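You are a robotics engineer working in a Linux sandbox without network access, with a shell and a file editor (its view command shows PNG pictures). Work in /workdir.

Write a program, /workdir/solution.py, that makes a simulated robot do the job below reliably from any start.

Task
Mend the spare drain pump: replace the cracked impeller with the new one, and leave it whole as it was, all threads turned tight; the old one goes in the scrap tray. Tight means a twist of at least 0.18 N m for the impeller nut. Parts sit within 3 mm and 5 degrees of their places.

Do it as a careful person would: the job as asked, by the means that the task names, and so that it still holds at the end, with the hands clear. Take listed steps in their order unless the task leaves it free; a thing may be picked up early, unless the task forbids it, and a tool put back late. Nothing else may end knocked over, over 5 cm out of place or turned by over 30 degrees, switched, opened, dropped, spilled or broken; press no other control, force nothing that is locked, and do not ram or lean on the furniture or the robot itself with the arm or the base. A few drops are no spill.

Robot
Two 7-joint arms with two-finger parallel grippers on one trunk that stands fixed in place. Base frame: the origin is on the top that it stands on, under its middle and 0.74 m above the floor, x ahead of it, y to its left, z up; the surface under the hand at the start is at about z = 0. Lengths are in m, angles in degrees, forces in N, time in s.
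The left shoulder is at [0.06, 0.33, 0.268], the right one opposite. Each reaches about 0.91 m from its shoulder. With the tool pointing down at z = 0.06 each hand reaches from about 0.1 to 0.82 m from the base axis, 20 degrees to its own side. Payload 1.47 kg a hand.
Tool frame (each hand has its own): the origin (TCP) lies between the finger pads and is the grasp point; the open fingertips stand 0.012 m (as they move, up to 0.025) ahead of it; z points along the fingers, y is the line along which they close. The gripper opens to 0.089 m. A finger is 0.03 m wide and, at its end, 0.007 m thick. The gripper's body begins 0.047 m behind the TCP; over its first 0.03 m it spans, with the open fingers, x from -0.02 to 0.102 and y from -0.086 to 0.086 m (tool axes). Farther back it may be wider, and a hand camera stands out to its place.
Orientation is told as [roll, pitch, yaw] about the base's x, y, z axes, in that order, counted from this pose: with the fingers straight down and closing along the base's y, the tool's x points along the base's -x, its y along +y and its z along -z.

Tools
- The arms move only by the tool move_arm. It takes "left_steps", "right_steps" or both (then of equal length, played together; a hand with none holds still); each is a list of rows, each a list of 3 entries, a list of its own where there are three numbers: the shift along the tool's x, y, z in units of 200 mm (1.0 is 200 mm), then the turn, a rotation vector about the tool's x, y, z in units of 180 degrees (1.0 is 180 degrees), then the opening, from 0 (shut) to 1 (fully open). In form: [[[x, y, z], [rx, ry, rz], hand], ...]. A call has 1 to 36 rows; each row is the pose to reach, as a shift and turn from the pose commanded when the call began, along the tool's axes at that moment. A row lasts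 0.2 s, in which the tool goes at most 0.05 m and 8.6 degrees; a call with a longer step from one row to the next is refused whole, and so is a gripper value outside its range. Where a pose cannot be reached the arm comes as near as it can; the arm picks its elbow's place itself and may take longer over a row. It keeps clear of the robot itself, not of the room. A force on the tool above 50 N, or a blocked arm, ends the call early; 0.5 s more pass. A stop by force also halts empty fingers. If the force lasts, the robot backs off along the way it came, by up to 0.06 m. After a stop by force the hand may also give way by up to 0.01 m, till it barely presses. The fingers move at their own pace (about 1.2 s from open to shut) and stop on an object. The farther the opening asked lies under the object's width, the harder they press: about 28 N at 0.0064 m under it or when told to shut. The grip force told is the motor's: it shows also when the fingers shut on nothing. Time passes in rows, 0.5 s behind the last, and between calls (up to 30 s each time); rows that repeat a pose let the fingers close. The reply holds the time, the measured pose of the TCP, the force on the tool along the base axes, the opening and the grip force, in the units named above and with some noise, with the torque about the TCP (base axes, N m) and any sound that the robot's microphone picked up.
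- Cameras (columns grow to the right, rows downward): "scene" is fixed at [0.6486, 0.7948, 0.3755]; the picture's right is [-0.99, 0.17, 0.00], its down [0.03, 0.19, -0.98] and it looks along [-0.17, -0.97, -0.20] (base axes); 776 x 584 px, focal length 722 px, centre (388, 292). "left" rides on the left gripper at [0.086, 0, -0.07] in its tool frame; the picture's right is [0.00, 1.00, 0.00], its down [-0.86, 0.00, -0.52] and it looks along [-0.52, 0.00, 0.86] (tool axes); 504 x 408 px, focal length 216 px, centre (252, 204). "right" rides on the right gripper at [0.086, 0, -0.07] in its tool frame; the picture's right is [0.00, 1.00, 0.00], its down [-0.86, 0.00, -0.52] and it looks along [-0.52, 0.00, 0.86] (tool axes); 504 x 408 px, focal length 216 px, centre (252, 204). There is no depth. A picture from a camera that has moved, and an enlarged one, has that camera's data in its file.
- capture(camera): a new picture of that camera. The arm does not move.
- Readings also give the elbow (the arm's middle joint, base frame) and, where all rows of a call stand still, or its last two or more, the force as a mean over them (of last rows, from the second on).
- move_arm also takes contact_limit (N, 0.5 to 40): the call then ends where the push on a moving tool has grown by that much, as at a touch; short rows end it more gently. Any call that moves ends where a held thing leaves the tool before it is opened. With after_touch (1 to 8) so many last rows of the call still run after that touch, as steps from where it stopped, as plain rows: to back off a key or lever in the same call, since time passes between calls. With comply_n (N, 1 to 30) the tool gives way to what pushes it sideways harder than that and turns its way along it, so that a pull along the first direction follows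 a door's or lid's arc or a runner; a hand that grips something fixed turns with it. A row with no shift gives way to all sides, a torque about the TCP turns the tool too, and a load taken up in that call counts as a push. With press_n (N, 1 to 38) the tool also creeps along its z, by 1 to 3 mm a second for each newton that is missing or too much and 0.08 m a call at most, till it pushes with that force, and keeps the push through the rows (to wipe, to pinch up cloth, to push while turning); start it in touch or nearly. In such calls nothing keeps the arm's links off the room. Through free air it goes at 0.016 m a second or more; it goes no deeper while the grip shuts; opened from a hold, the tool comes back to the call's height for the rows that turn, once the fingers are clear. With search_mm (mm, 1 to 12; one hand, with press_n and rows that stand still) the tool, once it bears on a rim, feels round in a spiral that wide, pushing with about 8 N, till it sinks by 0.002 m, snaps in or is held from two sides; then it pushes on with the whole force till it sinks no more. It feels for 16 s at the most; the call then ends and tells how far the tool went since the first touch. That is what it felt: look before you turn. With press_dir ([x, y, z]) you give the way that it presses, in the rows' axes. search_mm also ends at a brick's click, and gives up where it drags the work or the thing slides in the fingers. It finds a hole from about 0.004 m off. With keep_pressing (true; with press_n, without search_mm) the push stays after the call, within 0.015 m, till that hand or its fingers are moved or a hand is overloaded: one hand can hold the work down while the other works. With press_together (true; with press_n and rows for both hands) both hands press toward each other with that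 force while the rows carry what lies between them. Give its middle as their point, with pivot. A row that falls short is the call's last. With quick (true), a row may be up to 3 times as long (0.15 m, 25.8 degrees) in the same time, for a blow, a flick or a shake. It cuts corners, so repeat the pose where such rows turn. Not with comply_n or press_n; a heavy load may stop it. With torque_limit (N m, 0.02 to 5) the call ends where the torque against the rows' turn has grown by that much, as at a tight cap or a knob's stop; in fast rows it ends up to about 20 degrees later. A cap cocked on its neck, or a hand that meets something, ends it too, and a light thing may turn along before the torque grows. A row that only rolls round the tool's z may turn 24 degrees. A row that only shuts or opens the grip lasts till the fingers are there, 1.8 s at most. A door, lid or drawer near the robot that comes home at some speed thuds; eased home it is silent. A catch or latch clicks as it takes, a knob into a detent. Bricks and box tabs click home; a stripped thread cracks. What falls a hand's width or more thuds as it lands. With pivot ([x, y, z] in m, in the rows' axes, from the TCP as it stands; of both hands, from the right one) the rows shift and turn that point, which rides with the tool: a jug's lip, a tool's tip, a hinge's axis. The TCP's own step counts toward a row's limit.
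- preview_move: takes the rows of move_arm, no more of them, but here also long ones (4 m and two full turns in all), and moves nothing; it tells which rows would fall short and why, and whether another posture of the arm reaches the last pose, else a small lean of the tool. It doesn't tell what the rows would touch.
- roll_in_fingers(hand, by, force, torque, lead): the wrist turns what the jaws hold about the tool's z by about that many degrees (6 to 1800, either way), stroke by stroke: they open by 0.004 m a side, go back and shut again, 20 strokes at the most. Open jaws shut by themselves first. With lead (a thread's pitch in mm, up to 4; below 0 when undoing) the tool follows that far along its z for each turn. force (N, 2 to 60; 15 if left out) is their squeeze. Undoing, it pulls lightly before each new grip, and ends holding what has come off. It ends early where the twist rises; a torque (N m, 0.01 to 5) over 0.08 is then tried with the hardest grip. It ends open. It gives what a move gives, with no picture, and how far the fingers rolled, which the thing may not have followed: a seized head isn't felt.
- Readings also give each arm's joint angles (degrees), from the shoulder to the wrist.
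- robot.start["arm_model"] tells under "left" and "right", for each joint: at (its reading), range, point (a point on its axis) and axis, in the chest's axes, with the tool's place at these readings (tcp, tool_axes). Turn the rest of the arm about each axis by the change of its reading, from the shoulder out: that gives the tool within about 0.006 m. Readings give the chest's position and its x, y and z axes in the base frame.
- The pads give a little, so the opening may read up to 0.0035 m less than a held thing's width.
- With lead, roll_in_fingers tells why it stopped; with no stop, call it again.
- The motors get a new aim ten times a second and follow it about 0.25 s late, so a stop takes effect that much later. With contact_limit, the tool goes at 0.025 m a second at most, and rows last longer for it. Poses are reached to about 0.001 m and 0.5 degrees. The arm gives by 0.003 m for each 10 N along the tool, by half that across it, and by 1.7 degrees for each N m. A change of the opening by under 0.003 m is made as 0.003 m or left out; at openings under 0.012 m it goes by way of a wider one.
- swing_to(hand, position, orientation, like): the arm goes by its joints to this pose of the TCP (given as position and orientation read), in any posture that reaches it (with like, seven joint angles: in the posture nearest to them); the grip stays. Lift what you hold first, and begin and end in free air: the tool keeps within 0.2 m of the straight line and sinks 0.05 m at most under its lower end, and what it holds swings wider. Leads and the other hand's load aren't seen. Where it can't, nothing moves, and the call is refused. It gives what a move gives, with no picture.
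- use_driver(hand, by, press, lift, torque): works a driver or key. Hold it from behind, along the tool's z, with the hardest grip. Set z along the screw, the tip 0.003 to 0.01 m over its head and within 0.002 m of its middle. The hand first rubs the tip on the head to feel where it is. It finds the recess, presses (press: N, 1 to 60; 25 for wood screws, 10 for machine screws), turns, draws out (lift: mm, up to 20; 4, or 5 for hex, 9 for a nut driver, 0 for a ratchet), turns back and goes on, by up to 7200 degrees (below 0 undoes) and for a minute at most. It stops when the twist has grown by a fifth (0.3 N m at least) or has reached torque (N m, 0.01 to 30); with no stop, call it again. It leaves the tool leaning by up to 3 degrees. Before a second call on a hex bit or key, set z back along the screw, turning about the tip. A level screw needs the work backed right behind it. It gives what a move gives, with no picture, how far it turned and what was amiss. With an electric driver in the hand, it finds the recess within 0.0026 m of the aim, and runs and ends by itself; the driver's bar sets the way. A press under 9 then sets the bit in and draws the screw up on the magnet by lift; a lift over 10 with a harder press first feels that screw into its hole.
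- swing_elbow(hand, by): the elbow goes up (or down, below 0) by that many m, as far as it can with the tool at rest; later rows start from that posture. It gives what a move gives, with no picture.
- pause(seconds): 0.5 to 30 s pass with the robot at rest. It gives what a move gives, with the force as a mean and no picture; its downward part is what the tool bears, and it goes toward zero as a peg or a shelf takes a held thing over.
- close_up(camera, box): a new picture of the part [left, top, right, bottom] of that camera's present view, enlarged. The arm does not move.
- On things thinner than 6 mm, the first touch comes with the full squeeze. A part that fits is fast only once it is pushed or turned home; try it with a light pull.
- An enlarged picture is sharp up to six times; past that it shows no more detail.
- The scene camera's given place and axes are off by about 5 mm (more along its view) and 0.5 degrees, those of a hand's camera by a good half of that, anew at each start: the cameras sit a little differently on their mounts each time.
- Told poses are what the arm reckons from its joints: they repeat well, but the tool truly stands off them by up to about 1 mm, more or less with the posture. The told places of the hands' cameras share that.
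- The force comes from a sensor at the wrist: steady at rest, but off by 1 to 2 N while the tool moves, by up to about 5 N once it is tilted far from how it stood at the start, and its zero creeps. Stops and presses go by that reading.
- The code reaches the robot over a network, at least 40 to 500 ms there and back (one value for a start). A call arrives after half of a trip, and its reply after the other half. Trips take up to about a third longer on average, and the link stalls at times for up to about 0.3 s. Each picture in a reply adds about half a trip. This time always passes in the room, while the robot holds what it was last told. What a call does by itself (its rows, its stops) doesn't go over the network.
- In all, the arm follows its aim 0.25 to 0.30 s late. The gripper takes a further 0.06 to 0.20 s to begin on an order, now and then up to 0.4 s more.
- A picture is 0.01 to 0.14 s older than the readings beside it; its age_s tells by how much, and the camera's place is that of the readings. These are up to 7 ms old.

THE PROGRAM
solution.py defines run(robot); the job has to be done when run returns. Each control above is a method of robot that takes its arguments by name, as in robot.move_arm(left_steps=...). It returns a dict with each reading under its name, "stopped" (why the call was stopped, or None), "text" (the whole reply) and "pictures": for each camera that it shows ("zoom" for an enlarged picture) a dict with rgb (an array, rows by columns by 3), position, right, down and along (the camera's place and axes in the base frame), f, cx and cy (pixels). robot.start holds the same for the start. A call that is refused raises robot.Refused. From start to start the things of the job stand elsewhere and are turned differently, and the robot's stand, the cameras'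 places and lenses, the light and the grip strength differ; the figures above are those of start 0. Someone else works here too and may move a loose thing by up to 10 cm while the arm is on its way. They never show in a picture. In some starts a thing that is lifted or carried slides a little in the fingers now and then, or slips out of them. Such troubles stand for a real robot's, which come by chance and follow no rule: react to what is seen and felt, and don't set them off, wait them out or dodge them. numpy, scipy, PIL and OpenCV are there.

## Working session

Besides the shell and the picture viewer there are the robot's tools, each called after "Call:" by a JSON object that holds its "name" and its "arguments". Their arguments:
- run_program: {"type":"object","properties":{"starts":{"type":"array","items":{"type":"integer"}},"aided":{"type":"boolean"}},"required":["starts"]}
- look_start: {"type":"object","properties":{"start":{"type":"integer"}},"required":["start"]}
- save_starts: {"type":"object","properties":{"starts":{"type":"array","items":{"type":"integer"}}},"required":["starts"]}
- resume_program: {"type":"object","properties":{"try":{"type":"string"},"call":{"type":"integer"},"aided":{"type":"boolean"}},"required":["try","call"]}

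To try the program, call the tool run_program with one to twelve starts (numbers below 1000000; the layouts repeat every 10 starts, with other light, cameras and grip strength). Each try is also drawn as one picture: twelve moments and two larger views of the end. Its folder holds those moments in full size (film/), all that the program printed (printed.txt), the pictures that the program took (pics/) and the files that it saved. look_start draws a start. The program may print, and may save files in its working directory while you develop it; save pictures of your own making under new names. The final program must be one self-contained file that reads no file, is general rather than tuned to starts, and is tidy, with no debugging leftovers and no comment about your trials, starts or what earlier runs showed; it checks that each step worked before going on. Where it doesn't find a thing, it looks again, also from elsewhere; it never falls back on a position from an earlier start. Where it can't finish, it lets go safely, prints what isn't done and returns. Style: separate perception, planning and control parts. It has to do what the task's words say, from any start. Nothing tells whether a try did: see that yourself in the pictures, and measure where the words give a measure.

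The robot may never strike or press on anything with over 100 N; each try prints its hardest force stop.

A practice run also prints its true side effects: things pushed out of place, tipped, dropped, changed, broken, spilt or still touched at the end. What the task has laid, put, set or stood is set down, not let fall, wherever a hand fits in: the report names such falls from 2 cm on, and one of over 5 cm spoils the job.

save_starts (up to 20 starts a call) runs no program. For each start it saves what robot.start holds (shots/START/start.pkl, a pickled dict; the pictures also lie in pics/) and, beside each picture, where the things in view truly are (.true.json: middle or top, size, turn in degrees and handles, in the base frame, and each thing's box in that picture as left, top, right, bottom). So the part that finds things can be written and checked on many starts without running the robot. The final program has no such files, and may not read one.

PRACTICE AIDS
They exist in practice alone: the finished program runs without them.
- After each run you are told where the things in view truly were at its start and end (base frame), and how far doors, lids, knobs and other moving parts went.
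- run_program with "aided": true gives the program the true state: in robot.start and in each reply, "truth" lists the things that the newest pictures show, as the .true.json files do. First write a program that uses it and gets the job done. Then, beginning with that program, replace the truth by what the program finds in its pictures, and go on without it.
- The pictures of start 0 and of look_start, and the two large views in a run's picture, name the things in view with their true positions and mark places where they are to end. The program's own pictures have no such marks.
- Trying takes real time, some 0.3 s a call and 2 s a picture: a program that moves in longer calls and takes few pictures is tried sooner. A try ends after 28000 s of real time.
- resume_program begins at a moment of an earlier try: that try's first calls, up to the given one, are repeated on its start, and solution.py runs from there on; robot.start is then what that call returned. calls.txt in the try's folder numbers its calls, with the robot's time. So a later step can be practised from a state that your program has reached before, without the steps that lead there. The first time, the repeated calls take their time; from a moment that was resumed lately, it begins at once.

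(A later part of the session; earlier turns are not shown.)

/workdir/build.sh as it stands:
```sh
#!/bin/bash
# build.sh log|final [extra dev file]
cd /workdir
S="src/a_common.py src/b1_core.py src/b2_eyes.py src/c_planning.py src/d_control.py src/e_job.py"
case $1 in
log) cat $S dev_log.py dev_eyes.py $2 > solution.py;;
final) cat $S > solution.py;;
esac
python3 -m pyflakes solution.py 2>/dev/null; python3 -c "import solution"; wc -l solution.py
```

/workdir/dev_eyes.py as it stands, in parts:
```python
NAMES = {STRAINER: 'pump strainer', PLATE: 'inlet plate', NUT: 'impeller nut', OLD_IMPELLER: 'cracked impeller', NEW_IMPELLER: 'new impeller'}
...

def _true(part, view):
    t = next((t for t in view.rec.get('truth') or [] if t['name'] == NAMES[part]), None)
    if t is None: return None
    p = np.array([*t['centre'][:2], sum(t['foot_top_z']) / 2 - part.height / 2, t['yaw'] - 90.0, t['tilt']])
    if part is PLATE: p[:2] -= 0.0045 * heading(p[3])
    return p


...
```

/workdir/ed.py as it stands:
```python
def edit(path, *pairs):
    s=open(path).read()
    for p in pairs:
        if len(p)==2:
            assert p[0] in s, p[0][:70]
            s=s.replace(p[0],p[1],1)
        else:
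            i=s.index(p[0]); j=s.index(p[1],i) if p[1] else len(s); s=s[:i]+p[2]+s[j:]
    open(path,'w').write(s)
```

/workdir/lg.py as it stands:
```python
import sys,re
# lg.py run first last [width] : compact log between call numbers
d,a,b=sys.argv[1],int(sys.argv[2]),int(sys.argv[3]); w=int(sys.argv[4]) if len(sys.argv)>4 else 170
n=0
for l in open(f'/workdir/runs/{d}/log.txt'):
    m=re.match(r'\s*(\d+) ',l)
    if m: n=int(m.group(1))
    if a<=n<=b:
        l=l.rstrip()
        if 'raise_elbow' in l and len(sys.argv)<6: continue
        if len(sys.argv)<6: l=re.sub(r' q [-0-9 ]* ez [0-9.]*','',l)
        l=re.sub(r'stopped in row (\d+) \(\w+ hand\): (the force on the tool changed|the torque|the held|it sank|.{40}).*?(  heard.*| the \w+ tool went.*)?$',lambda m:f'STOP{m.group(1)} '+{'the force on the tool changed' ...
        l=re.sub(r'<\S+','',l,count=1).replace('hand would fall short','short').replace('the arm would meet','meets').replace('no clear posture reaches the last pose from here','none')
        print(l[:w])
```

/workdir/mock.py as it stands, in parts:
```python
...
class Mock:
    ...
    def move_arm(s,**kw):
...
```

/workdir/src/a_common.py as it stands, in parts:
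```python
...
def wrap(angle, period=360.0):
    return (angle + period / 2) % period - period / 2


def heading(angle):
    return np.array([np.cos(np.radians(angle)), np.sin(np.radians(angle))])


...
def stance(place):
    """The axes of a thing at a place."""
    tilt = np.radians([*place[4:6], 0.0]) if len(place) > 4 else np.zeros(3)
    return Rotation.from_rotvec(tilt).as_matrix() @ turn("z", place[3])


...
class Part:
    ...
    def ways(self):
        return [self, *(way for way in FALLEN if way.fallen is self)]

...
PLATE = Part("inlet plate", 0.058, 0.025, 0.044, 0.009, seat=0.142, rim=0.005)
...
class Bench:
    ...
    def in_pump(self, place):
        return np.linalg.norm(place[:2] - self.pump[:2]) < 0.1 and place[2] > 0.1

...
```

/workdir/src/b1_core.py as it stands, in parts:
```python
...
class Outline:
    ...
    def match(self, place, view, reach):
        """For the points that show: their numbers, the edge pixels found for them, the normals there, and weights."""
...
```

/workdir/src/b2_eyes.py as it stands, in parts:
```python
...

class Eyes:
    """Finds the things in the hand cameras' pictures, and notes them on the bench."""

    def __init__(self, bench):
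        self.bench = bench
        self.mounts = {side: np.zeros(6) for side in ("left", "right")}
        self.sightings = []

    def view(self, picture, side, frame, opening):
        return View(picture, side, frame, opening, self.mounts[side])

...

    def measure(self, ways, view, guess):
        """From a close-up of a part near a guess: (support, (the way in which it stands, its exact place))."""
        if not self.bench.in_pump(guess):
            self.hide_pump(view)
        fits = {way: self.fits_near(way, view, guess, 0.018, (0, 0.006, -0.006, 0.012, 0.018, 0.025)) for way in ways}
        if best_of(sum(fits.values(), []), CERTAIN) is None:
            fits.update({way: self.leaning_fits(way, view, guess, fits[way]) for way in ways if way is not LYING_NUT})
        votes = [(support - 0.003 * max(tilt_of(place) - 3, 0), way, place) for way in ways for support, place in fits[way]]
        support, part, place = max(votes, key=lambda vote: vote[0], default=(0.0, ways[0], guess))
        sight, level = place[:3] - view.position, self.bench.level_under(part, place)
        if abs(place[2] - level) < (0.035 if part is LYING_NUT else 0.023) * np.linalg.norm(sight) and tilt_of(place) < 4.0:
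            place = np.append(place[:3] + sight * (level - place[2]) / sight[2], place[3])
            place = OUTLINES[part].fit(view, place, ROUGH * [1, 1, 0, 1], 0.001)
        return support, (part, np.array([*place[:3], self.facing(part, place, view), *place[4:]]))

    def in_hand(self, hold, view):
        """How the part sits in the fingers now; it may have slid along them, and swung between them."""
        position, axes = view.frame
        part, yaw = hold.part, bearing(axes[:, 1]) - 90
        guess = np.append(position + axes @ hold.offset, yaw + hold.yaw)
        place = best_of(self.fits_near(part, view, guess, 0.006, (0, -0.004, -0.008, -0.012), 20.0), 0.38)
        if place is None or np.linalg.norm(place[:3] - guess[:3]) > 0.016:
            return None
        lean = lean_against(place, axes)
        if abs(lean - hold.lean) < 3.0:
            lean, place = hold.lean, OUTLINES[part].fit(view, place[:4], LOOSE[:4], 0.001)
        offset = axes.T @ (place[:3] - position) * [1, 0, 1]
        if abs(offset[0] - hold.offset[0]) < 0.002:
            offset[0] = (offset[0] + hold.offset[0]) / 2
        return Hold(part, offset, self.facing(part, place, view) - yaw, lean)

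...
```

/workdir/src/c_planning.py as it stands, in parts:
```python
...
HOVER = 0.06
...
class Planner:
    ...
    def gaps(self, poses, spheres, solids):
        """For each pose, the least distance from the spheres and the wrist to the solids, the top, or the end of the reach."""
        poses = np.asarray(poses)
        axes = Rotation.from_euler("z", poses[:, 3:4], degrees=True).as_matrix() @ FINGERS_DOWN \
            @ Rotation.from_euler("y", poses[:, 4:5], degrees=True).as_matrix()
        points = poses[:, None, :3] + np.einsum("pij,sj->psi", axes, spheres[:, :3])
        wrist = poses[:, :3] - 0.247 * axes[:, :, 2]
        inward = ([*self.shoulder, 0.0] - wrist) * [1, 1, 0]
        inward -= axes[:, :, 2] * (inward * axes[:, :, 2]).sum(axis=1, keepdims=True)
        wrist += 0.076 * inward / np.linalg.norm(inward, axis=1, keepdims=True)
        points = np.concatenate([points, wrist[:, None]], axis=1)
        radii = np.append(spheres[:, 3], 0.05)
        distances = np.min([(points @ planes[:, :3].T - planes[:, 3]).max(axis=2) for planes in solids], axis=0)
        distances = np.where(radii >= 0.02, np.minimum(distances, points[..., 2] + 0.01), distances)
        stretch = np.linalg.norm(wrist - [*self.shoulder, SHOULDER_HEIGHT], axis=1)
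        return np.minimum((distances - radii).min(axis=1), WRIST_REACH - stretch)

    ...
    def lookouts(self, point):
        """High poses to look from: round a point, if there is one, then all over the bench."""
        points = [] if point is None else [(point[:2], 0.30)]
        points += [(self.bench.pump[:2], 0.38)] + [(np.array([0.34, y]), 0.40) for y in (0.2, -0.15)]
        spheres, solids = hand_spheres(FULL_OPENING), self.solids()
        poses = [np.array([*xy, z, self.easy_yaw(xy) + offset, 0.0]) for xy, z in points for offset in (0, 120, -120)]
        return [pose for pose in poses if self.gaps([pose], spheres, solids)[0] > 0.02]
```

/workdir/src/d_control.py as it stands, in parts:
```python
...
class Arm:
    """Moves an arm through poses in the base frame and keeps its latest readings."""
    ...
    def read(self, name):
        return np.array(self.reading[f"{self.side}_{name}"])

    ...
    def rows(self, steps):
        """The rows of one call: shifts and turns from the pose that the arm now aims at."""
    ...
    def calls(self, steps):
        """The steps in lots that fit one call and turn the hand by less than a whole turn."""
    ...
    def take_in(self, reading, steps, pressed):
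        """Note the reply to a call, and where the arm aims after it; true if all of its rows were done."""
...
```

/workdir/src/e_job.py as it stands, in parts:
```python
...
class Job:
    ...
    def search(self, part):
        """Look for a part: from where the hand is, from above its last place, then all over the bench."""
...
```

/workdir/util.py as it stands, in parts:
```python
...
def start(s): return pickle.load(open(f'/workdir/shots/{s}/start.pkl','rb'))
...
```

```bash
cd /workdir; cat > e2.py <<'EOF'
from ed import edit
edit('src/c_planning.py',('points[..., 2] + 0.01), distances)','points[..., 2]), distances)'),
('''round a point, if there is one, then all over the bench."""
        points = [] if point is None else [(point[:2], 0.30)]
        points += [(self.bench.pump[:2], 0.38)] +''','''round a point, then all over the bench."""
        points = [(point[:2], 0.30), (self.bench.pump[:2], 0.38)] +'''))
edit('src/b2_eyes.py',('        if not self.bench.in_pump(guess):\n','        if guess[2] < 0.1:\n'))
edit('dev_eyes.py',
('def _true(','class Eyes','''def _thing(part, view):
    return next((t for t in view.rec.get('truth') or [] if t['name'] == NAMES[part.upright]), None)


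def _true(part, view):
    t = _thing(part, view)
    return t and (t['centre'], t['tilt'])


def _cmp(part, view, p):
    t = _thing(part, view)
    if t is None or p is None: return f'true {_true(part, view)}'
    c = np.array(t['centre']) - np.append(0.0045 * heading(t['yaw'] - 90.0) * (part is PLATE), 0)
    return f"err {np.round((p[:3] + stance(p)[:, 2] * part.height / 2 - c) * 1000, 1)} {wrap(p[3] - t['yaw'] + 90, part.period):.1f} tilt {t['tilt']}"


'''),
('    def measure(','    def in_hand','''    def measure(s, ways, view, guess):
        view.rec['asked'].append(('measure', ways[0].name, guess.copy(), len(ways))); view.rec['bench'] = _pickle.dumps({k: v for k, v in vars(s.bench).items() if k not in ('room', 'places')})
        r = sup, (way, p) = super().measure(ways, view, guess); view.rec['result'] = (sup, way.name, p.copy())
        print('      measure', way.name, p, round(sup, 2), _cmp(way, view, p)); return r

'''))
EOF
python3 e2.py
cat > dev_torture.py <<'EOF'

# ---- practice only: let parts go on their way, to exercise the recovery
DROPS = _DROPS_
_travel, _go = Job.travel, Arm.go


def _drop_travel(job, poses, above=HOVER, opening=None):
    if not hasattr(job, 'rng'):
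        job.rng = np.random.default_rng(int(job.robot.start['pictures']['scene']['rgb'].sum()))
        job.todo = DROPS(job.rng); job.carries = {}
        print('!! plan', {k.name: v for k, v in job.todo.items()})
    part = job.hold and job.hold.part
    if part in job.todo and len(poses):
        job.carries[part] = job.carries.get(part, 0) + 1
        if job.carries[part] >= job.todo[part][0]:
            want = job.todo.pop(part)[1]
            def go(*stops, **kw):
                arm = job.arm; del arm.go
                steps = arm.steps(stops)
                d = np.array([np.linalg.norm(p[:2] - job.bench.pump[:2]) for p, _ in steps]); k = int(np.argmin(np.abs(d - want)))
                print(f'!! drop {part.name} d {d[k]:.2f} z {steps[k][0][2]:.2f}')
                steps = [(p, o if i <= k else part.width + 0.03) for i, (p, o) in enumerate(steps) if i <= k or i <= k + 5 and p[2] >= steps[k][0][2] - 0.02]
                steps.append((steps[-1][0], part.width + 0.03))
                for lot in arm.calls(steps):
                    arm.take_in(job.robot.move_arm(**{f"{arm.side}_steps": arm.rows(lot)}), lot, False)
                return False
            job.arm.go = go
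    return _travel(job, poses, above, opening)


Job.travel = _drop_travel
EOF
cat > tort.sh <<'EOF'
#!/bin/bash
# tort.sh 'lambda rng: {...}'
cd /workdir; python3 - "$1" <<'PY'
import sys; open('/workdir/dev_t.py','w').write(open('/workdir/dev_torture.py').read().replace('_DROPS_',sys.argv[1]))
PY
./build.sh log dev_t.py
EOF
chmod +x tort.sh; ./tort.sh 'lambda rng: {STRAINER: (1, rng.uniform(0.03, 0.08)), PLATE: (2, rng.uniform(0.04, 0.09)), NUT: (1, rng.uniform(0.04, 0.1))}'
```

```text
1944 solution.py
```

Call:
{"name": "run_program", "arguments": {"starts": [61,53], "aided": true}}

```text
start 61: the program ran to its end; ended at 573 s after 311 calls; force stops 0; side effects: none; picture: runs/028_start61/film.png
truly, at the start (base frame, m): new impeller middle [0.05, -0.121, 0.012], turned -70.0 degrees; pump strainer middle [0.13, 0.08, 0.168], turned -90.0 degrees; scrap tray inside top [0.23, -0.119, 0.004], turned -82.0 degrees; drain pump leaflet middle [0.452, -0.12, 0.133], turned -97.0 degrees
truly, at the end (base frame, m): new impeller middle [0.13, 0.08, 0.137], turned -89.0 degrees; inlet plate middle [0.126, 0.081, 0.155], turned -88.0 degrees; pump strainer middle [0.13, 0.08, 0.168], turned 97.0 degrees; cracked impeller middle [0.228, -0.12, 0.016], turned -54.0 degrees; scrap tray inside top [0.23, -0.119, 0.004], turned -82.0 degrees; scrap tray middle [0.23, -0.119, 0.014], turned -82.0 degrees
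sight_strainer 15 !! plan {'strainer': (1, 0.051054991634250355), 'inlet plate': (2, 0.046812608686065856), 'impeller nut': (1, 0.05531167660974627)}
strainer_off 39 !! drop strainer d 0.06 z 0.24
strainer_off 43 Trouble: the strainer slipped from the fingers.
nut_off 104 !! drop impeller nut d 0.06 z 0.23
nut_off 108 Trouble: the impeller nut slipped from the fingers.
fit_plate 229 !! drop inlet plate d 0.04 z 0.22
fit_plate 233 Trouble: the inlet plate slipped from the fingers.
withdraw 311 The pump is mended.

start 53: the program ran to its end; ended at 450 s after 234 calls; force stops 0; side effects: none; picture: runs/028_start53/film.png
truly, at the start (base frame, m): new impeller middle [0.046, -0.228, 0.012], turned 91.0 degrees; pump strainer middle [0.13, 0.08, 0.168], turned -90.0 degrees; scrap tray inside top [0.201, -0.1, 0.004], turned -89.0 degrees; drain pump leaflet middle [0.438, -0.05, 0.133], turned -101.0 degrees; scrap tray middle [0.201, -0.1, 0.014], turned -89.0 degrees
truly, at the end (base frame, m): new impeller middle [0.13, 0.08, 0.137], turned -90.0 degrees; inlet plate middle [0.391, 0.325, 0.013], turned 15.0 degrees; impeller nut middle [0.302, 0.138, 0.029], turned 98.0 degrees; pump strainer middle [0.291, 0.175, 0.024], turned 164.0 degrees; cracked impeller middle [0.202, -0.105, 0.016], turned -57.0 degrees; scrap tray inside top [0.202, -0.107, 0.004], turned -92.0 degrees; scrap tray middle [0.202, -0.107, 0.014], turned -92.0 degrees
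sight_strainer 15 !! plan {'strainer': (1, 0.0734024102118514), 'inlet plate': (2, 0.04568335319069634), 'impeller nut': (1, 0.07059403507912615)}
strainer_off 39 !! drop strainer d 0.06 z 0.24
strainer_off 43 Trouble: the strainer slipped from the fingers.
nut_off 113 !! drop impeller nut d 0.07 z 0.23
nut_off 117 Trouble: the impeller nut slipped from the fingers.
fit_impeller 149 Trouble: the fingers missed the new impeller.
fit_nut 203 Trouble: the impeller nut slipped from the fingers.
fit_nut 233 Trouble: no fitting pose is in reach.
withdraw 234 Not done: tighten the nut; put back the inlet plate; put back the strainer.
```

```bash
cd /workdir; python3 lg.py 028_start61 43 60 200 | grep -v '^ *[0-9]* preview'; echo ....; python3 lg.py 028_start61 108 125 200| grep "measure\|suspects"; echo ...;  python3 lg.py 028_start61 233 311 200 | cut -c1-200
```

```text
 43 61.9 l check_grip 2 p 0.3049 0.2065 0.2817 o -0.1 0.2 152.1 F -0.1 0.2 0.0 Tz 0.0 w 0.0888 g 0.0 |
Trouble: the strainer slipped from the fingers.
      suspects strainer [ 0.3614  0.1555  0.0028 -0.0018] [0.1875 0.0986 0.1546 0.0018] [0.3853 0.1565 0.0029 0.0017] true None
      measure upturned strainer [  0.3579   0.1537   0.     224.8334] 0.77 true None
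=== sight_plate call 45 t 61.9
 47 66.6 l travel 13 p 0.1288 0.0813 0.2844 o 0.0 0.0 -119.6 F 0.0 -0.2 0.0 Tz 0.0 w 0.0888 g 0.1 |
 51 70.4 l travel 7 p 0.1293 0.0801 0.2447 o 0.1 -0.3 150.3 F 0.0 -0.1 0.0 Tz 0.0 w 0.0888 g 0.1 |
 54 72.3 l travel 5 p 0.1298 0.0808 0.2843 o 0.0 0.2 60.1 F 0.0 0.1 0.1 Tz -0.01 w 0.0888 g 0.0 |
 58 75.9 l travel 7 p 0.1287 0.0808 0.244 o 0.0 -0.1 -29.3 F -0.3 0.1 0.1 Tz 0.0 w 0.0888 g 0.1 |
      sight [  0.1293   0.0807   0.     179.909 ] [ 0.0013  0.0015  0.0043 -0.0015  0.0002  0.0007] true None
=== plate_off call 60 t 77.4
....
      suspects impeller nut [0.1573 0.0927 0.155  0.    ] [ 0.12  -0.016  0.003  0.   ] [ 0.1   -0.016  0.003  0.   ] true None
      measure impeller nut [  0.1509   0.102    0.149  214.902 ] 0.8 true None
      measure impeller nut [  0.1423   0.1069   0.1391 214.9021  -2.0731   0.9274] 0.92 true None
      measure impeller nut [  0.1423   0.1069   0.1386 214.8993  -1.7734   0.9703] 0.89 true None
...
233 432.8 l check_grip 2 p 0.1289 0.0813 0.263 o -0.1 0.1 5.7 F 0.4 0.0 0.2 Tz -0.01 w 0.0888 g 0.0 |
Trouble: the inlet plate slipped from the fingers.
      suspects inlet plate [ 0.4304  0.1667  0.0031 -0.0029] [0.4236 0.1821 0.0029 0.0062] [0.1666 0.098  0.1551 0.0023] true None
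      measure inlet plate [  0.4231   0.1768   0.0098 179.9086  -4.0596   6.0099] 0.32 true None
      measure inlet plate [  0.4213   0.1949   0.0017 179.9091 -11.9448   0.6201] 0.34 true None
      measure inlet plate [  0.1588   0.0989   0.1588 195.4209  -5.6546  14.0466] 0.72 true None
239 446.2 l travel 9 p 0.1787 0.1116 0.2474 o 0.2 14.8 33.3 F 0.3 0.3 0.0 Tz 0.01 w 0.0888 g 0.1 |
      measure inlet plate [  0.1579   0.0988   0.1594 194.6653  -5.8567  13.9237] 0.77 true None
242 452.7 l grip 3 p 0.1705 0.1059 0.2138 o 0.2 14.8 33.2 F 0.3 0.5 0.0 Tz 0.01 w 0.066 g 0.0 |
243 454.5 l grip 6 contact=5 p 0.1644 0.1031 0.1897 o 0.2 14.8 33.2 F 0.7 0.3 0.1 Tz 0.0 w 0.066 g 0.0 |
244 456.7 l grip 1 p 0.1649 0.1028 0.19 o 0.1 14.8 33.2 F 0.4 0.3 0.3 Tz 0.0 w 0.0432 g 27.5 |
245 458.1 l lift 4 p 0.1646 0.1025 0.2064 o 0.1 14.8 33.2 F 0.2 0.4 -0.9 Tz 0.0 w 0.0432 g 27.5 |
246 458.9 l lift 1 p 0.1702 0.1074 0.2307 o -0.4 15.2 33.0 F 0.5 0.1 -0.4 Tz -0.01 w 0.0432 g 27.5 |
      hold None [np.float64(0.37)] true None
250 462.3 l travel 6 p 0.1293 0.0803 0.2242 o -0.3 0.2 18.3 F 0.5 0.1 -0.7 Tz 0.0 w 0.0432 g 27.3 |
      hold [-0.0006  0.      0.0321] 161.5 -0.0 change [-0.0006 -0.0004 -0.    ] -0.0 [np.float64(0.77)] true None
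252 463.4 l bring 1 p 0.1294 0.0805 0.199 o -0.1 0.2 18.3 F 0.1 0.8 -0.5 Tz 0.0 w 0.0432 g 27.3 |
253 467.8 l lower 20 contact=4 p 0.1287 0.0797 0.1758 o 0.2 -0.3 18.3 F 0.3 0.2 -0.6 Tz 0.01 w 0.0428 g 27.0 | STOP19 touch
254 469.1 l fit 3 press_n=8 p 0.1289 0.0799 0.174 o -0.3 -0.5 18.1 F 0.0 3.6 7.2 Tz -0.12 w 0.0428 g 26.5 |
255 469.9 l relax 1 p 0.1288 0.0801 0.1743 o 0.1 0.1 18.3 F 0.7 0.7 2.8 Tz -0.12 w 0.0428 g 26.7 |
256 471.5 l release 3 p 0.129 0.0809 0.2329 o 0.5 0.3 18.8 F 0.3 0.2 0.1 Tz 0.0 w 0.066 g 0.1 |
      measure inlet plate [  0.1297   0.0812   0.142  180.7934] 0.82 true None
=== fit_strainer call 257 t 471.5
259 477.4 l travel 21 p 0.3055 0.112 0.1109 o 0.2 -0.5 129.6 F 0.3 0.0 0.1 Tz 0.0 w 0.0888 g 0.0 |
      measure upturned strainer [  0.3568   0.1533  -0.     224.8195] 0.67 true None
261 480.5 l grip 3 p 0.304 0.1112 0.0755 o 0.2 -0.3 129.4 F 0.4 0.3 0.1 Tz 0.01 w 0.0272 g 0.0 |
262 482.4 l grip 6 contact=5 p 0.3039 0.1106 0.0514 o 0.2 -0.3 129.4 F 0.5 0.4 0.0 Tz 0.0 w 0.0272 g 0.1 |
263 483.8 l grip 1 p 0.3041 0.1103 0.0518 o -0.1 0.1 129.4 F 0.5 0.3 0.4 Tz -0.01 w 0.0064 g 27.4 |
264 485.3 l lift 4 p 0.304 0.1102 0.068 o 0.0 0.1 129.5 F 0.6 0.4 -1.1 Tz -0.01 w 0.0064 g 27.6 |
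265 486.1 l lift 1 p 0.3036 0.1103 0.092 o 0.0 0.0 129.4 F 0.5 0.4 -1.1 Tz 0.0 w 0.0064 g 28.0 |
267 492.9 l travel 30 p 0.4274 0.1515 0.4427 o 0.3 0.1 -79.9 F 0.0 0.4 -1.0 Tz 0.0 w 0.0064 g 27.3 |
268 496.3 r swing 0 p 0.3818 0.0172 0.4226 o -89.9 0.1 -170.0 F -1.9 1.6 0.8 Tz -0.2 w 0.0888 g 0.1 |
269 497.8 r nudge 1 p 0.3819 0.0173 0.4224 o -89.9 0.0 -170.0 F -1.7 1.6 0.5 Tz -0.17 w 0.0568 g 0.0 |
270 500.6 r nudge 6 contact=4 p 0.3727 0.0666 0.4227 o -89.9 0.0 -170.0 F -1.8 1.6 0.8 Tz -0.19 w 0.0568 g 0.1 |
271 503.8 r nudge 9 comply_=4 p 0.3726 0.0664 0.4225 o -89.8 0.1 -170.0 F -2.2 1.3 0.8 Tz -0.21 w 0.0308 g 27.4 |
272 505.6 l turn_over 4 p 0.4272 0.1523 0.5515 o -0.1 0.0 -79.9 F 0.3 0.2 -0.7 Tz -0.01 w 0.0268 g 0.1 |
273 509.5 r nudge 16 p 0.3726 0.0667 0.4217 o 89.6 0.2 10.0 F -1.9 1.7 0.7 Tz -0.2 w 0.0308 g 27.9 |
274 511.5 l take_back 3 p 0.36 0.1404 0.5238 o -0.1 0.2 -79.9 F 0.2 0.5 0.1 Tz 0.0 w 0.0888 g 0.1 |
      measure strainer [  0.3569   0.1413   0.4072 280.0013   0.0732   0.0296] 0.8 err [-1.1  1.3  1.2] 173.0 tilt 0
276 513.6 l grip 3 p 0.3568 0.1412 0.4893 o 0.1 -0.3 -79.9 F 0.0 0.5 0.1 Tz -0.01 w 0.0616 g 0.1 |
277 515.7 l grip 7 contact=5 p 0.3568 0.1408 0.4656 o -0.1 0.1 -80.0 F 0.0 0.7 0.0 Tz 0.0 w 0.0616 g 0.0 |
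278 517.3 l grip 1 p 0.3572 0.1411 0.4657 o -0.1 0.1 -79.9 F 0.7 0.5 0.3 Tz 0.02 w 0.0388 g 28.2 |
279 518.5 r nudge 1 p 0.3731 0.0665 0.4224 o 90.1 0.3 10.0 F -1.8 1.5 0.5 Tz -0.2 w 0.0572 g 0.1 |
280 521.0 r nudge 9 p 0.3851 -0.0033 0.4223 o 90.1 0.3 10.0 F -1.8 1.6 0.6 Tz -0.2 w 0.0572 g 0.1 |
281 526.7 r swing 0 p 0.4201 -0.5506 0.42 o 0.1 0.1 -65.1 F -0.6 0.4 0.7 Tz -0.01 w 0.0572 g 0.1 |
283 533.4 l travel 28 p 0.3296 0.2251 0.1182 o 0.2 0.0 158.7 F 0.1 0.4 -0.1 Tz 0.0 w 0.0388 g 27.8 |
      hold [-0.0004 -0.      0.0586] -0.0 -0.1 change [-0.0004  0.      0.0005] -0.0 [np.float64(0.77)] err [ 0.2 -1.   0.6] 172.7 tilt 1
285 534.4 l set_down 1 p 0.3309 0.2251 0.0767 o 0.1 0.0 158.8 F 0.2 0.4 -0.1 Tz 0.0 w 0.0388 g 27.3 |
286 536.3 l lower 7 contact=4 p 0.3305 0.2244 0.0596 o 0.0 -0.1 158.8 F -0.2 0.3 -0.1 Tz 0.02 w 0.0388 g 28.1 | STOP6 touch
287 537.9 l release 3 p 0.3306 0.2245 0.1207 o 0.0 0.1 158.8 F 0.2 0.3 0.4 Tz -0.01 w 0.062 g 0.0 |
289 540.5 l travel 5 p 0.3301 0.2247 0.1176 o 0.0 -0.1 158.8 F 0.4 0.3 -0.2 Tz -0.01 w 0.0888 g 0.0 |
      measure strainer [  0.329    0.2254   0.     158.7136] 0.85 err [-1.   0.4  0. ] 172.7 tilt 0
291 543.2 l grip 3 p 0.3293 0.2252 0.0816 o 0.0 -0.2 158.8 F 0.2 0.4 0.1 Tz 0.0 w 0.062 g 0.1 |
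292 545.0 l grip 6 contact=5 p 0.3287 0.2255 0.0583 o 0.0 -0.2 158.8 F 0.3 0.4 -0.2 Tz 0.0 w 0.062 g 0.1 |
293 546.9 l grip 1 p 0.3286 0.2255 0.0584 o 0.0 -0.2 158.8 F 0.4 0.3 -0.2 Tz 0.0 w 0.0388 g 27.7 |
294 548.4 l lift 4 p 0.3295 0.2254 0.0743 o 0.0 -0.2 158.8 F 0.5 0.4 -1.3 Tz 0.0 w 0.0388 g 27.5 |
295 549.2 l lift 1 p 0.3284 0.2254 0.0981 o -0.2 0.4 158.3 F 0.4 0.5 -1.3 Tz -0.01 w 0.0388 g 27.7 |
      hold [ 0.0006 -0.      0.0579] -0.0 0.0 change [ 0.0006 -0.     -0.0002] -0.0 [np.float64(0.77)] err [-0.6  0.2  0.2] 172.3 tilt 1
298 552.2 l travel 10 p 0.1278 0.0807 0.2584 o 0.2 -0.1 179.9 F 0.3 0.6 -0.9 Tz -0.01 w 0.0388 g 27.3 |
      hold [ 0.001  -0.      0.0576] -0.0 0.0 change [ 0.0004  0.     -0.0002] 0.0 [np.float64(0.88)] err [-0.5 -0.2  0.6] 172.9 tilt 0
301 554.5 l bring 1 p 0.128 0.0808 0.2331 o 0.2 0.0 179.9 F 0.3 0.3 -1.1 Tz 0.0 w 0.0388 g 27.5 |
302 559.8 l lower 25 contact=4 p 0.1287 0.0805 0.2034 o -0.1 0.3 179.9 F 0.4 0.4 -0.3 Tz 0.0 w 0.0388 g 27.5 | STOP23 touch
303 561.8 l fit_strainer 7 press_n=22 p 0.1288 0.0795 0.2033 o -0.1 0.4 179.9 F -2.9 7.3 20.5 Tz 0.01 w 0.0388 g 26.8 |
304 563.9 l fit_strainer 7 press_n=30 p 0.1287 0.0795 0.2032 o 0.0 0.0 179.8 F -0.5 7.5 28.7 Tz 0.01 w 0.0388 g 27.4 |
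305 565.9 l fit_strainer 7 press_n=38 p 0.1286 0.08 0.202 o 0.0 0.3 179.8 F 0.6 14.4 37.5 Tz -0.2 w 0.0388 g 27.4 |  heard: snap
306 566.7 l relax 1 p 0.1287 0.0803 0.2019 o 0.3 0.1 179.9 F 3.9 -9.2 8.3 Tz -0.2 w 0.0388 g 27.0 |
307 567.5 l relax 1 p 0.1287 0.0803 0.2019 o 0.3 0.0 179.9 F 4.0 -9.1 8.3 Tz -0.21 w 0.0388 g 27.8 |
308 568.5 l relax 2 p 0.1287 0.0803 0.2019 o 0.3 0.0 179.9 F 3.9 -9.3 8.2 Tz -0.21 w 0.0388 g 27.3 |
309 571.0 l release 3 p 0.1275 0.0856 0.2546 o 0.0 -0.5 -179.8 F 0.7 0.0 -0.2 Tz 0.0 w 0.0624 g 0.1 |
      measure strainer [  0.1294   0.0803   0.144  180.0766] 0.83 err [-0.6  0.3 -0. ] 173.1 tilt 0
=== withdraw call 310 t 571.0
311 573.3 l withdraw 5 p 0.1289 0.0835 0.3956 o 0.2 -0.4 -179.8 F 0.2 0.3 -0.3 Tz 0.0 w 0.0888 g 0.0 |
The pump is mended.
```

```bash
cd /workdir; python3 lg.py 028_start53 117 234 190 | grep -v "hold \|lift\|check_grip"
```

```text
Trouble: the impeller nut slipped from the fingers.
      suspects impeller nut [0.32  0.036 0.003 0.   ] [ 0.14  -0.012  0.003  0.   ] [ 0.084 -0.016  0.003  0.   ] true ([0.32, 0.035, 0.008], 180)
      measure upturned nut [  0.3206   0.0354   0.     224.5434] 0.76 err [ 0.6  0.4 -0.5] -87.5 tilt 180
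=== scrap_impeller call 119 t 233.2
121 238.9 l travel 10 p 0.1282 0.0818 0.2261 o -0.1 0.0 105.6 F 0.0 0.1 -0.1 Tz -0.01 w 0.0889 g 0.0 |
      measure cracked impeller [  0.1301   0.0801   0.125  239.5859] 0.65 err [0.1 0.1 0. ] 59.6 tilt 0
124 242.9 l grip 3 p 0.1298 0.0801 0.1897 o -0.1 -0.1 105.6 F 0.0 -0.1 0.0 Tz -0.01 w 0.048 g 0.0 |
125 244.9 l grip 6 contact=5 p 0.1297 0.0802 0.1657 o 0.0 -0.1 105.7 F 0.1 -0.1 -0.1 Tz -0.01 w 0.048 g 0.0 |
126 246.4 l grip 1 p 0.1298 0.0801 0.1659 o -0.1 -0.1 105.7 F 0.6 -0.3 0.0 Tz -0.01 w 0.0268 g 28.0 |
131 252.7 l travel 9 p 0.2014 -0.0984 0.1635 o 0.1 0.0 138.2 F 0.4 0.0 -0.4 Tz -0.01 w 0.0268 g 28.1 |
      tray [ 0.2025 -0.105   0.      0.    ] [np.float32(0.48)]
134 255.4 l travel 6 p 0.2014 -0.1054 0.1041 o 0.1 0.0 138.1 F 0.1 -0.1 -0.6 Tz -0.01 w 0.0268 g 28.3 |
136 256.9 l set_down 1 p 0.2018 -0.105 0.0626 o 0.0 0.0 138.1 F 0.0 -0.3 -0.7 Tz -0.01 w 0.0268 g 28.0 |
137 259.1 l lower 8 contact=4 p 0.2021 -0.1058 0.0447 o 0.1 0.1 138.1 F 0.2 0.1 0.1 Tz -0.01 w 0.0268 g 28.1 | STOP7 touch
138 261.0 l release 3 p 0.2014 -0.1049 0.1043 o 0.1 0.1 138.1 F 0.2 -0.1 -0.3 Tz 0.0 w 0.0484 g 0.1 |
      suspects cracked impeller [ 0.2019 -0.1049  0.0036 40.5568] [-0.0325  0.0355  0.0041 -0.0658] [ 0.202  -0.1349  0.0032  0.331 ] true ([0.202, -0.105, 0.016], 0)
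      measure cracked impeller [  0.2021  -0.1052   0.004  213.0833] 0.69 err [ 0.1 -0.2  0. ] 0.1 tilt 0
=== fit_impeller call 140 t 261.0
142 272.8 l travel 36 p 0.0485 -0.2118 0.1353 o 0.0 -12.1 -91.3 F -0.2 -0.2 -0.3 Tz 0.0 w 0.0884 g 0.0 |
143 274.7 l travel 2 p 0.0471 -0.212 0.1022 o 0.0 -12.1 -91.3 F -0.2 0.1 -0.5 Tz 0.01 w 0.0884 g 0.1 |
      measure new impeller [ 0.046  -0.2278  0.      1.3563] 0.76 err [-0.   0.2  0. ] 0.4 tilt 0
146 278.9 l grip 3 p 0.0457 -0.2241 0.067 o 0.0 -12.1 -91.3 F 0.0 -0.2 -0.2 Tz 0.0 w 0.0484 g 0.0 |
147 280.8 l grip 6 contact=5 p 0.0464 -0.2269 0.0502 o 0.0 -12.1 -91.3 F -0.2 -0.2 -0.4 Tz 0.0 w 0.0484 g 0.0 |  left hand out of reach, approached as far as the arm can: row 6 (row 6: meets
148 281.8 l grip 1 p 0.0454 -0.2263 0.0527 o 0.0 -12.1 -91.3 F -0.1 0.1 -0.4 Tz 0.0 w 0.0484 g 0.0 |
149 283.2 l grip 3 p 0.0468 -0.2133 0.1118 o 0.0 -12.0 -91.8 F -0.2 -0.1 -0.7 Tz 0.0 w 0.0484 g 0.1 |
Trouble: the fingers missed the new impeller.
150 preview left short: row 5 (row 5: meets the robot's body; short by 0.01 m and 0.0 degrees; none; it does with the tool turned by [-11.0, -10.0, 2.0] degrees about th
151 preview left short: row 5 (row 5: meets the robot's body; short by 0.01 m and 0.0 degrees; none; it does with the tool turned by [-11.0, -10.0, 2.0] degrees about th
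152 preview left short: row 5 (row 5: meets the robot's body; short by 0.01 m and 0.0 degrees; none; it does with the tool turned by [-11.0, -10.0, 2.0] degrees about th
153 preview left short: row 6, 10 (row 6: joint 7 at its end (1 is at the shoulder); short by 0.002 m and 324.0 degrees; none; it does with the tool turned by [-11.0, -10.0, 2.0] deg
154 preview left short: row 6, 10 (row 6: joint 7 at its end (1 is at the shoulder); short by 0.008 m and 330.0 degrees; none; it does with the tool turned by [-11.0, -10.0, 2.0] deg
155 preview left short: row 6, 9 (row 6: joint 7 at its end (1 is at the shoulder); short by 0.0 m and 324.0 degrees; none; it does with the tool turned by [-11.0, -10.0, 2.0] degree
156 preview left short: row 5 (row 5: meets the robot's body; short by 0.022 m and 0.0 degrees; none; it does with the tool turned by [-5.0, 14.0, -3.0] degrees about th
157 preview left short: row 5 (row 5: meets the robot's body; short by 0.022 m and 0.0 degrees; none; it does with the tool turned by [-5.0, 14.0, -3.0] degrees about th
158 preview left short: row 5 (row 5: meets the robot's body; short by 0.022 m and 0.0 degrees; none; it does with the tool turned by [-5.0, 14.0, -3.0] degrees about th
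160 295.8 l travel 36 p 0.0255 -0.1746 0.3813 o -0.2 -15.9 122.8 F 0.1 0.0 -0.1 Tz 0.0 w 0.0884 g 0.0 |
161 301.6 l travel 25 p 0.0523 -0.2098 0.1008 o -0.4 -17.9 -111.5 F -0.2 -0.2 -0.4 Tz -0.02 w 0.0884 g 0.0 |
      measure new impeller [ 0.0462 -0.2275  0.      1.4294] 0.7 err [0.2 0.5 0. ] 0.4 tilt 0
163 304.4 l grip 3 p 0.0491 -0.2192 0.0669 o 0.2 -18.0 -111.6 F 0.0 0.0 -0.7 Tz -0.01 w 0.0484 g 0.1 |
164 306.4 l grip 6 contact=5 p 0.0463 -0.2257 0.0436 o 0.2 -18.0 -111.6 F -0.2 0.1 -0.4 Tz 0.0 w 0.0484 g 0.1 |
165 307.9 l grip 1 p 0.0467 -0.2262 0.0435 o -0.1 -18.0 -111.1 F -0.4 0.1 -0.5 Tz 0.0 w 0.0273 g 27.8 |
170 317.4 l travel 24 p 0.5232 0.2545 0.1001 o -0.2 -17.9 -131.1 F -0.2 0.3 -0.7 Tz 0.01 w 0.0273 g 28.2 |
172 318.9 l set_down 1 p 0.5121 0.2414 0.0622 o 0.0 -18.0 -131.3 F -0.5 0.1 -0.8 Tz 0.01 w 0.0273 g 27.6 |
173 321.1 l lower 8 contact=4 p 0.5119 0.2414 0.0435 o -0.1 -18.0 -131.4 F -0.3 0.3 0.1 Tz 0.02 w 0.0273 g 27.7 | STOP7 touch
174 323.0 l release 3 p 0.5237 0.2551 0.1005 o -0.1 -18.0 -131.3 F -0.2 0.2 -0.3 Tz 0.02 w 0.048 g 0.1 |
176 326.2 l travel 6 p 0.5096 0.2398 0.1007 o 0.1 0.2 -151.5 F 0.0 -0.1 -0.2 Tz -0.01 w 0.0889 g 0.2 |
      measure new impeller [  0.5101   0.2396   0.     -19.2146] 0.8 err [ 0.1  0.6 -0. ] -0.2 tilt 0
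178 328.8 l grip 3 p 0.511 0.2396 0.0649 o -0.1 -0.1 -151.4 F -0.2 0.0 -0.3 Tz -0.01 w 0.0488 g 0.2 |
179 330.8 l grip 6 contact=5 p 0.5101 0.2394 0.0406 o -0.2 -0.1 -151.4 F 0.0 0.0 -0.1 Tz 0.0 w 0.0488 g 0.0 |
180 332.4 l grip 1 p 0.5102 0.2394 0.0406 o 0.0 0.0 -151.4 F -0.1 0.0 -0.2 Tz -0.01 w 0.0264 g 28.0 |
185 342.2 l travel 28 p 0.1307 0.0802 0.232 o 0.2 0.2 48.2 F 0.2 -0.1 -0.5 Tz -0.01 w 0.0264 g 27.9 |
187 343.7 l bring 1 p 0.1308 0.0795 0.207 o -0.3 0.1 47.7 F -0.2 0.1 -0.6 Tz 0.01 w 0.0264 g 28.2 |
188 350.4 l lower 31 contact=4 p 0.1301 0.0801 0.1658 o -0.3 0.1 47.7 F -0.2 0.0 0.2 Tz 0.0 w 0.0264 g 28.1 | STOP30 touch
189 351.9 l fit 4 press_n=8 p 0.1302 0.0797 0.1658 o -0.2 0.2 47.6 F -2.6 2.1 8.6 Tz -0.04 w 0.0264 g 27.8 |
190 352.9 l relax 1 p 0.1298 0.0804 0.1658 o -0.1 -0.1 47.6 F 0.5 -1.0 2.3 Tz 0.01 w 0.0264 g 27.7 |
191 354.8 l release 3 p 0.1297 0.0808 0.2254 o -0.2 -0.1 47.6 F 0.0 0.0 -0.4 Tz -0.01 w 0.048 g 0.0 |
      measure new impeller [  0.1299   0.0803   0.125  180.2162] 0.83 err [-0.1  0.3  0. ] 0.2 tilt 0
=== fit_nut call 192 t 354.8
194 359.5 l travel 11 p 0.296 0.0212 0.0856 o 0.5 -18.1 31.8 F 0.4 -0.1 0.5 Tz 0.0 w 0.0889 g 0.1 |
      measure upturned nut [  0.3211   0.0356   0.     224.5419] 0.83 err [ 1.1  0.6 -0.5] -87.5 tilt 180
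196 364.3 l grip 3 p 0.3056 0.0278 0.0509 o 0.0 -18.1 31.5 F 0.1 -0.1 -0.3 Tz 0.0 w 0.0484 g 0.1 |
197 366.5 l grip 7 contact=5 p 0.3124 0.0303 0.0287 o -0.1 -18.1 31.5 F 0.1 -0.5 -0.3 Tz 0.02 w 0.0484 g 0.1 |
198 368.0 l grip 1 p 0.3122 0.0309 0.0283 o 0.0 -18.1 31.5 F 0.3 -0.2 -0.3 Tz 0.01 w 0.0255 g 27.4 |
202 374.8 l travel 18 p 0.331 0.2017 0.0991 o -0.1 47.6 42.5 F -0.3 0.5 -0.6 Tz 0.07 w 0.0 g 21.4 | STOP11 LEFT
Trouble: the impeller nut slipped from the fingers.
      suspects impeller nut [0.192 0.148 0.003 0.   ] [0.22  0.032 0.003 0.   ] [0.212 0.12  0.003 0.   ] true ([0.302, 0.138, 0.029], 180)
      measure nut on its side [  0.1778   0.1528   0.012  193.4647] 0.34 err [-124.2   14.8   -4. ] -174.5 tilt 180
      measure impeller nut [ 0.2001  0.0408  0.012  42.2007] 0.33 err [-101.9  -97.2   -9.5] 34.2 tilt 180
      measure nut on its side [  0.215    0.1108   0.012  270.0703] 0.35 err [-87.  -27.2  -4. ] -97.9 tilt 180
209 394.6 l travel 22 p 0.3221 0.193 0.3004 o -0.2 -0.3 152.4 F 0.4 -0.1 -0.4 Tz 0.0 w 0.0884 g 0.0 |
      suspects impeller nut [0.192 0.148 0.003 0.   ] [0.204 0.136 0.003 0.   ] [0.22  0.024 0.003 0.   ] true ([0.302, 0.138, 0.029], 180)
      measure nut on its side [ 0.1742  0.1554  0.012  86.4777] 0.39 err [-127.8   17.4   -4. ] 78.5 tilt 180
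      measure nut on its side [  0.1947   0.1517   0.012  179.6963] 0.29 err [-107.3   13.7   -4. ] 171.7 tilt 180
      measure upturned nut [ 0.2125  0.0364  0.012  42.1988] 0.28 err [ -89.5 -101.6   -9.5] 34.2 tilt 180
215 408.3 l travel 8 p 0.3221 0.1929 0.3005 o 0.0 -0.2 -87.5 F 0.1 0.0 -0.4 Tz 0.0 w 0.0889 g 0.1 |
      suspects impeller nut [0.2   0.148 0.003 0.   ] [0.6   0.212 0.003 0.   ] [0.604 0.076 0.003 0.   ] true ([0.302, 0.138, 0.029], 180)
      measure nut on its side [  0.1814   0.1557   0.012  217.7431] 0.35 err [-120.6   17.7   -4. ] -150.3 tilt 180
      measure impeller nut [ 0.6023  0.2097  0.     42.1992] 0.26 err [300.3  71.7 -21.5] 34.2 tilt 180
      measure nut on its side [  0.598    0.0765   0.     332.5121] 0.31 err [296.  -61.5 -16. ] -35.5 tilt 180
222 424.3 l travel 14 p 0.322 0.1939 0.2993 o -0.1 0.1 32.3 F 0.0 -0.2 -0.4 Tz 0.01 w 0.0884 g 0.1 |
      suspects impeller nut [0.192 0.144 0.003 0.   ] [0.212 0.108 0.003 0.   ] [0.748 0.472 0.003 0.   ] true ([0.302, 0.138, 0.029], 180)
      measure impeller nut [  0.2124   0.1602   0.0506  42.2003 -22.5514   3.9323] 0.35 err [-89.1  25.1  28.6] 34.2 tilt 180
      measure nut on its side [  0.2148   0.1169   0.012  177.8966] 0.34 err [-87.2 -21.1  -4. ] 169.9 tilt 180
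      measure impeller nut [ 0.7587  0.5038 -0.0083 42.2039  0.0735 35.1385] 0.5 err [461.1 365.8 -31.1] 34.2 tilt 180
229 441.0 l travel 12 p 0.1295 0.0801 0.3796 o 0.0 -0.2 105.6 F 1.0 0.1 -0.4 Tz 0.01 w 0.0889 g 0.1 |
      suspects impeller nut [ 0.136 -0.012  0.003  0.   ] [ 0.1   -0.012  0.003  0.   ] [0.216 0.028 0.003 0.   ] true ([0.302, 0.138, 0.029], 180)
      measure nut on its side [  0.1339  -0.0101   0.012  269.9978] 0.57 err [-168.1 -148.1   -4. ] -98.0 tilt 180
Trouble: no fitting pose is in reach.
Trouble: no fitting pose is in reach.
Trouble: no fitting pose is in reach.
Trouble: no fitting pose is in reach.
Trouble: no fitting pose is in reach.
Trouble: no fitting pose is in reach.
Trouble: no fitting pose is in reach.
Trouble: no fitting pose is in reach.
Trouble: no fitting pose is in reach.
=== withdraw call 233 t 447.7
234 450.2 l withdraw 2 p 0.1297 0.0802 0.3999 o -0.1 -0.1 105.5 F 0.1 -0.1 -0.5 Tz -0.01 w 0.0884 g 0.0 |
Not done: tighten the nut; put back the inlet plate; put back the strainer.
```

```bash
cd /workdir; python3 - <<'EOF'
import glob,re,numpy as np
for f in sorted(glob.glob('runs/02[3-8]*/log.txt')):
    out=[];prev='';n=0;lifts=0
    for l in open(f):
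        m=re.match(r'\s*(\d+) [\d.]+ [lr] (\S+)',l)
        if m:
            n=m.group(1); lifts+= m.group(2).startswith('lift')
            if 'left the tool' in l: out.append(f"OUT@{n}:{m.group(2).split('<')[0]}/{re.search(r'in row (.+?) ',l).group(1)}of{l.split()[4]} g{re.search(r' g (.+?) ',l).group(1)}")
        m=re.search(r'hold \[.*?\] (\S+) (\S+) change \[(.*?)\] (\S+)',l)
        if m:
            c=np.array(m.group(3).split(),float)*1000
            if np.abs(c).max()>1.8: out.append(f'slide@{n}:{c[[0,2]].round(1)}')
    print(f.split('/')[1],lifts//2,*out)
EOF
```

```text
023_start22 9
023_start24 8
023_start25 8
023_start26 8Traceback (most recent call last):
  File "<stdin>", line 8, in <module>
AttributeError: 'NoneType' object has no attribute 'group'
```

```bash
cd /workdir; cat > slips.py <<'EOF'
import glob,re,numpy as np,sys
for f in sorted(glob.glob(f'runs/{sys.argv[1]}*/log.txt')):
    out=[];prev='';n=0;lifts=0
    for l in open(f):
        m=re.match(r'\s*(\d+) [\d.]+ [lr] (\S+)',l)
        if m:
            n=m.group(1); lifts+= m.group(2).startswith('lift')
            if 'left the tool' in l: out.append(f"OUT@{n}:{m.group(2).split('<')[0]}/{re.search(r'in row (.+?) ',l).group(1)}of{l.split()[4]}")
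        m=re.search(r'hold \[.*?\] (\S+) (\S+) change \[(.*?)\] (\S+)',l)
        if m:
            c=np.array(m.group(3).split(),float)*1000
            if np.abs(c).max()>1.8: out.append(f'slide@{n}:{c[[0,2]].round(1)}')
    print(f.split('/')[1],lifts//2,*out)
EOF
python3 slips.py '02[3-8]'; grep -h "left the tool" runs/028_start53/log.txt runs/025_start4[246]/log.txt | cut -c1-330
```

```text
023_start22 9
023_start24 8
023_start25 8
023_start26 8
023_start27 6 OUT@121:travel/8of16
023_start28 8
023_start29 9
023_start30 8
023_start31 9
023_start32 9
023_start33 9
023_start34 9 OUT@213:lift/1of1
024_start35 8 slide@168:[ 0.4 -2.4]
024_start40 8 slide@186:[ 0.7 -1.9]
025_start41 9 slide@140:[ 0.2 -2. ]
025_start42 7 slide@107:[-0.1  2.9] OUT@178:travel/9of16
025_start43 9
025_start44 12 slide@40:[-0.3  6.2] slide@103:[ 2.9 -2.1] OUT@149:lift/1of1 OUT@269:travel/5of30 OUT@283:travel/6of30
025_start45 8 slide@142:[ 0.5 -2.1] slide@201:[0.1 5.2]
025_start46 9 slide@159:[ 0.4 -2.4]
025_start47 8 slide@40:[-0.4  3.7] slide@163:[-0.1  2.1]
025_start48 8 slide@208:[ 2.3 -1.2]
025_start49 9
025_start50 8
026_start51 6
026_start60 3 OUT@35:lift/5of5
027_start52 5
027_start53 6 slide@156:[-2.   2.8]
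027_start54 6 slide@188:[ 2.6 -2.2]
027_start55 2
027_start56 6 slide@210:[0.1 4.7]
027_start57 2
027_start58 6
027_start59 8
027_start61 5
027_start62 3 slide@136:[0.6 2.5]
027_start64 5
027_start70 6
028_start53 7 slide@77:[-0.8  7.2] slide@167:[-0.2 -2. ] OUT@202:travel/11of18
028_start61 12 slide@104:[ 0.5 -2.2]
202 374.8 l travel<_drop_travel<set_down 18 p 0.331 0.2017 0.0991 o -0.1 47.6 42.5 F -0.3 0.5 -0.6 Tz 0.07 w 0.0 g 21.4 q 67 19 -67 136 44 85 -166 ez 0.54 | stopped in row 11 (left hand): the held thing left the tool; the commanded pose is now the measured one
178 314.8 l travel<bring<start_nut 16 p 0.2275 0.1148 0.22 o 0.1 -0.1 171.5 F 0.3 -0.7 -0.6 Tz -0.01 w 0.0 q 24 -44 23 152 17 70 27 ez 0.51 | stopped in row 9 (left hand): the held thing left the tool; the commanded pose is now the measured one heard: thud
149 254.3 l lift<take<bring 1 p 0.0034 -0.2028 0.0629 o 0.1 0.0 -96.0 F 0.3 -0.2 -0.2 Tz 0.01 w 0.0 q 109 26 -14 112 9 43 174 ez 0.51 | stopped in row 1 (left hand): the held thing left the tool; the commanded pose is now the measured one
269 468.1 l travel<bring<fit_strainer 30 p 0.3307 0.1162 0.2576 o -0.2 0.1 140.2 F 0.5 -0.5 -0.5 Tz 0.01 w 0.0 q 75 -30 -31 136 -16 71 13 ez 0.54 | stopped in row 5 (left hand): the held thing left the tool; the commanded pose is now the measured one heard: thud
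283 484.7 l travel<bring<fit_strainer 30 p 0.3106 0.079 0.2588 o 0.1 0.2 164.4 F 0.3 -0.2 0.2 Tz 0.01 w 0.0108 q 73 -26 -24 135 -11 70 39 ez 0.55 | stopped in row 6 (left hand): the held thing left the tool; the commanded pose is now the measured one heard: thud
```

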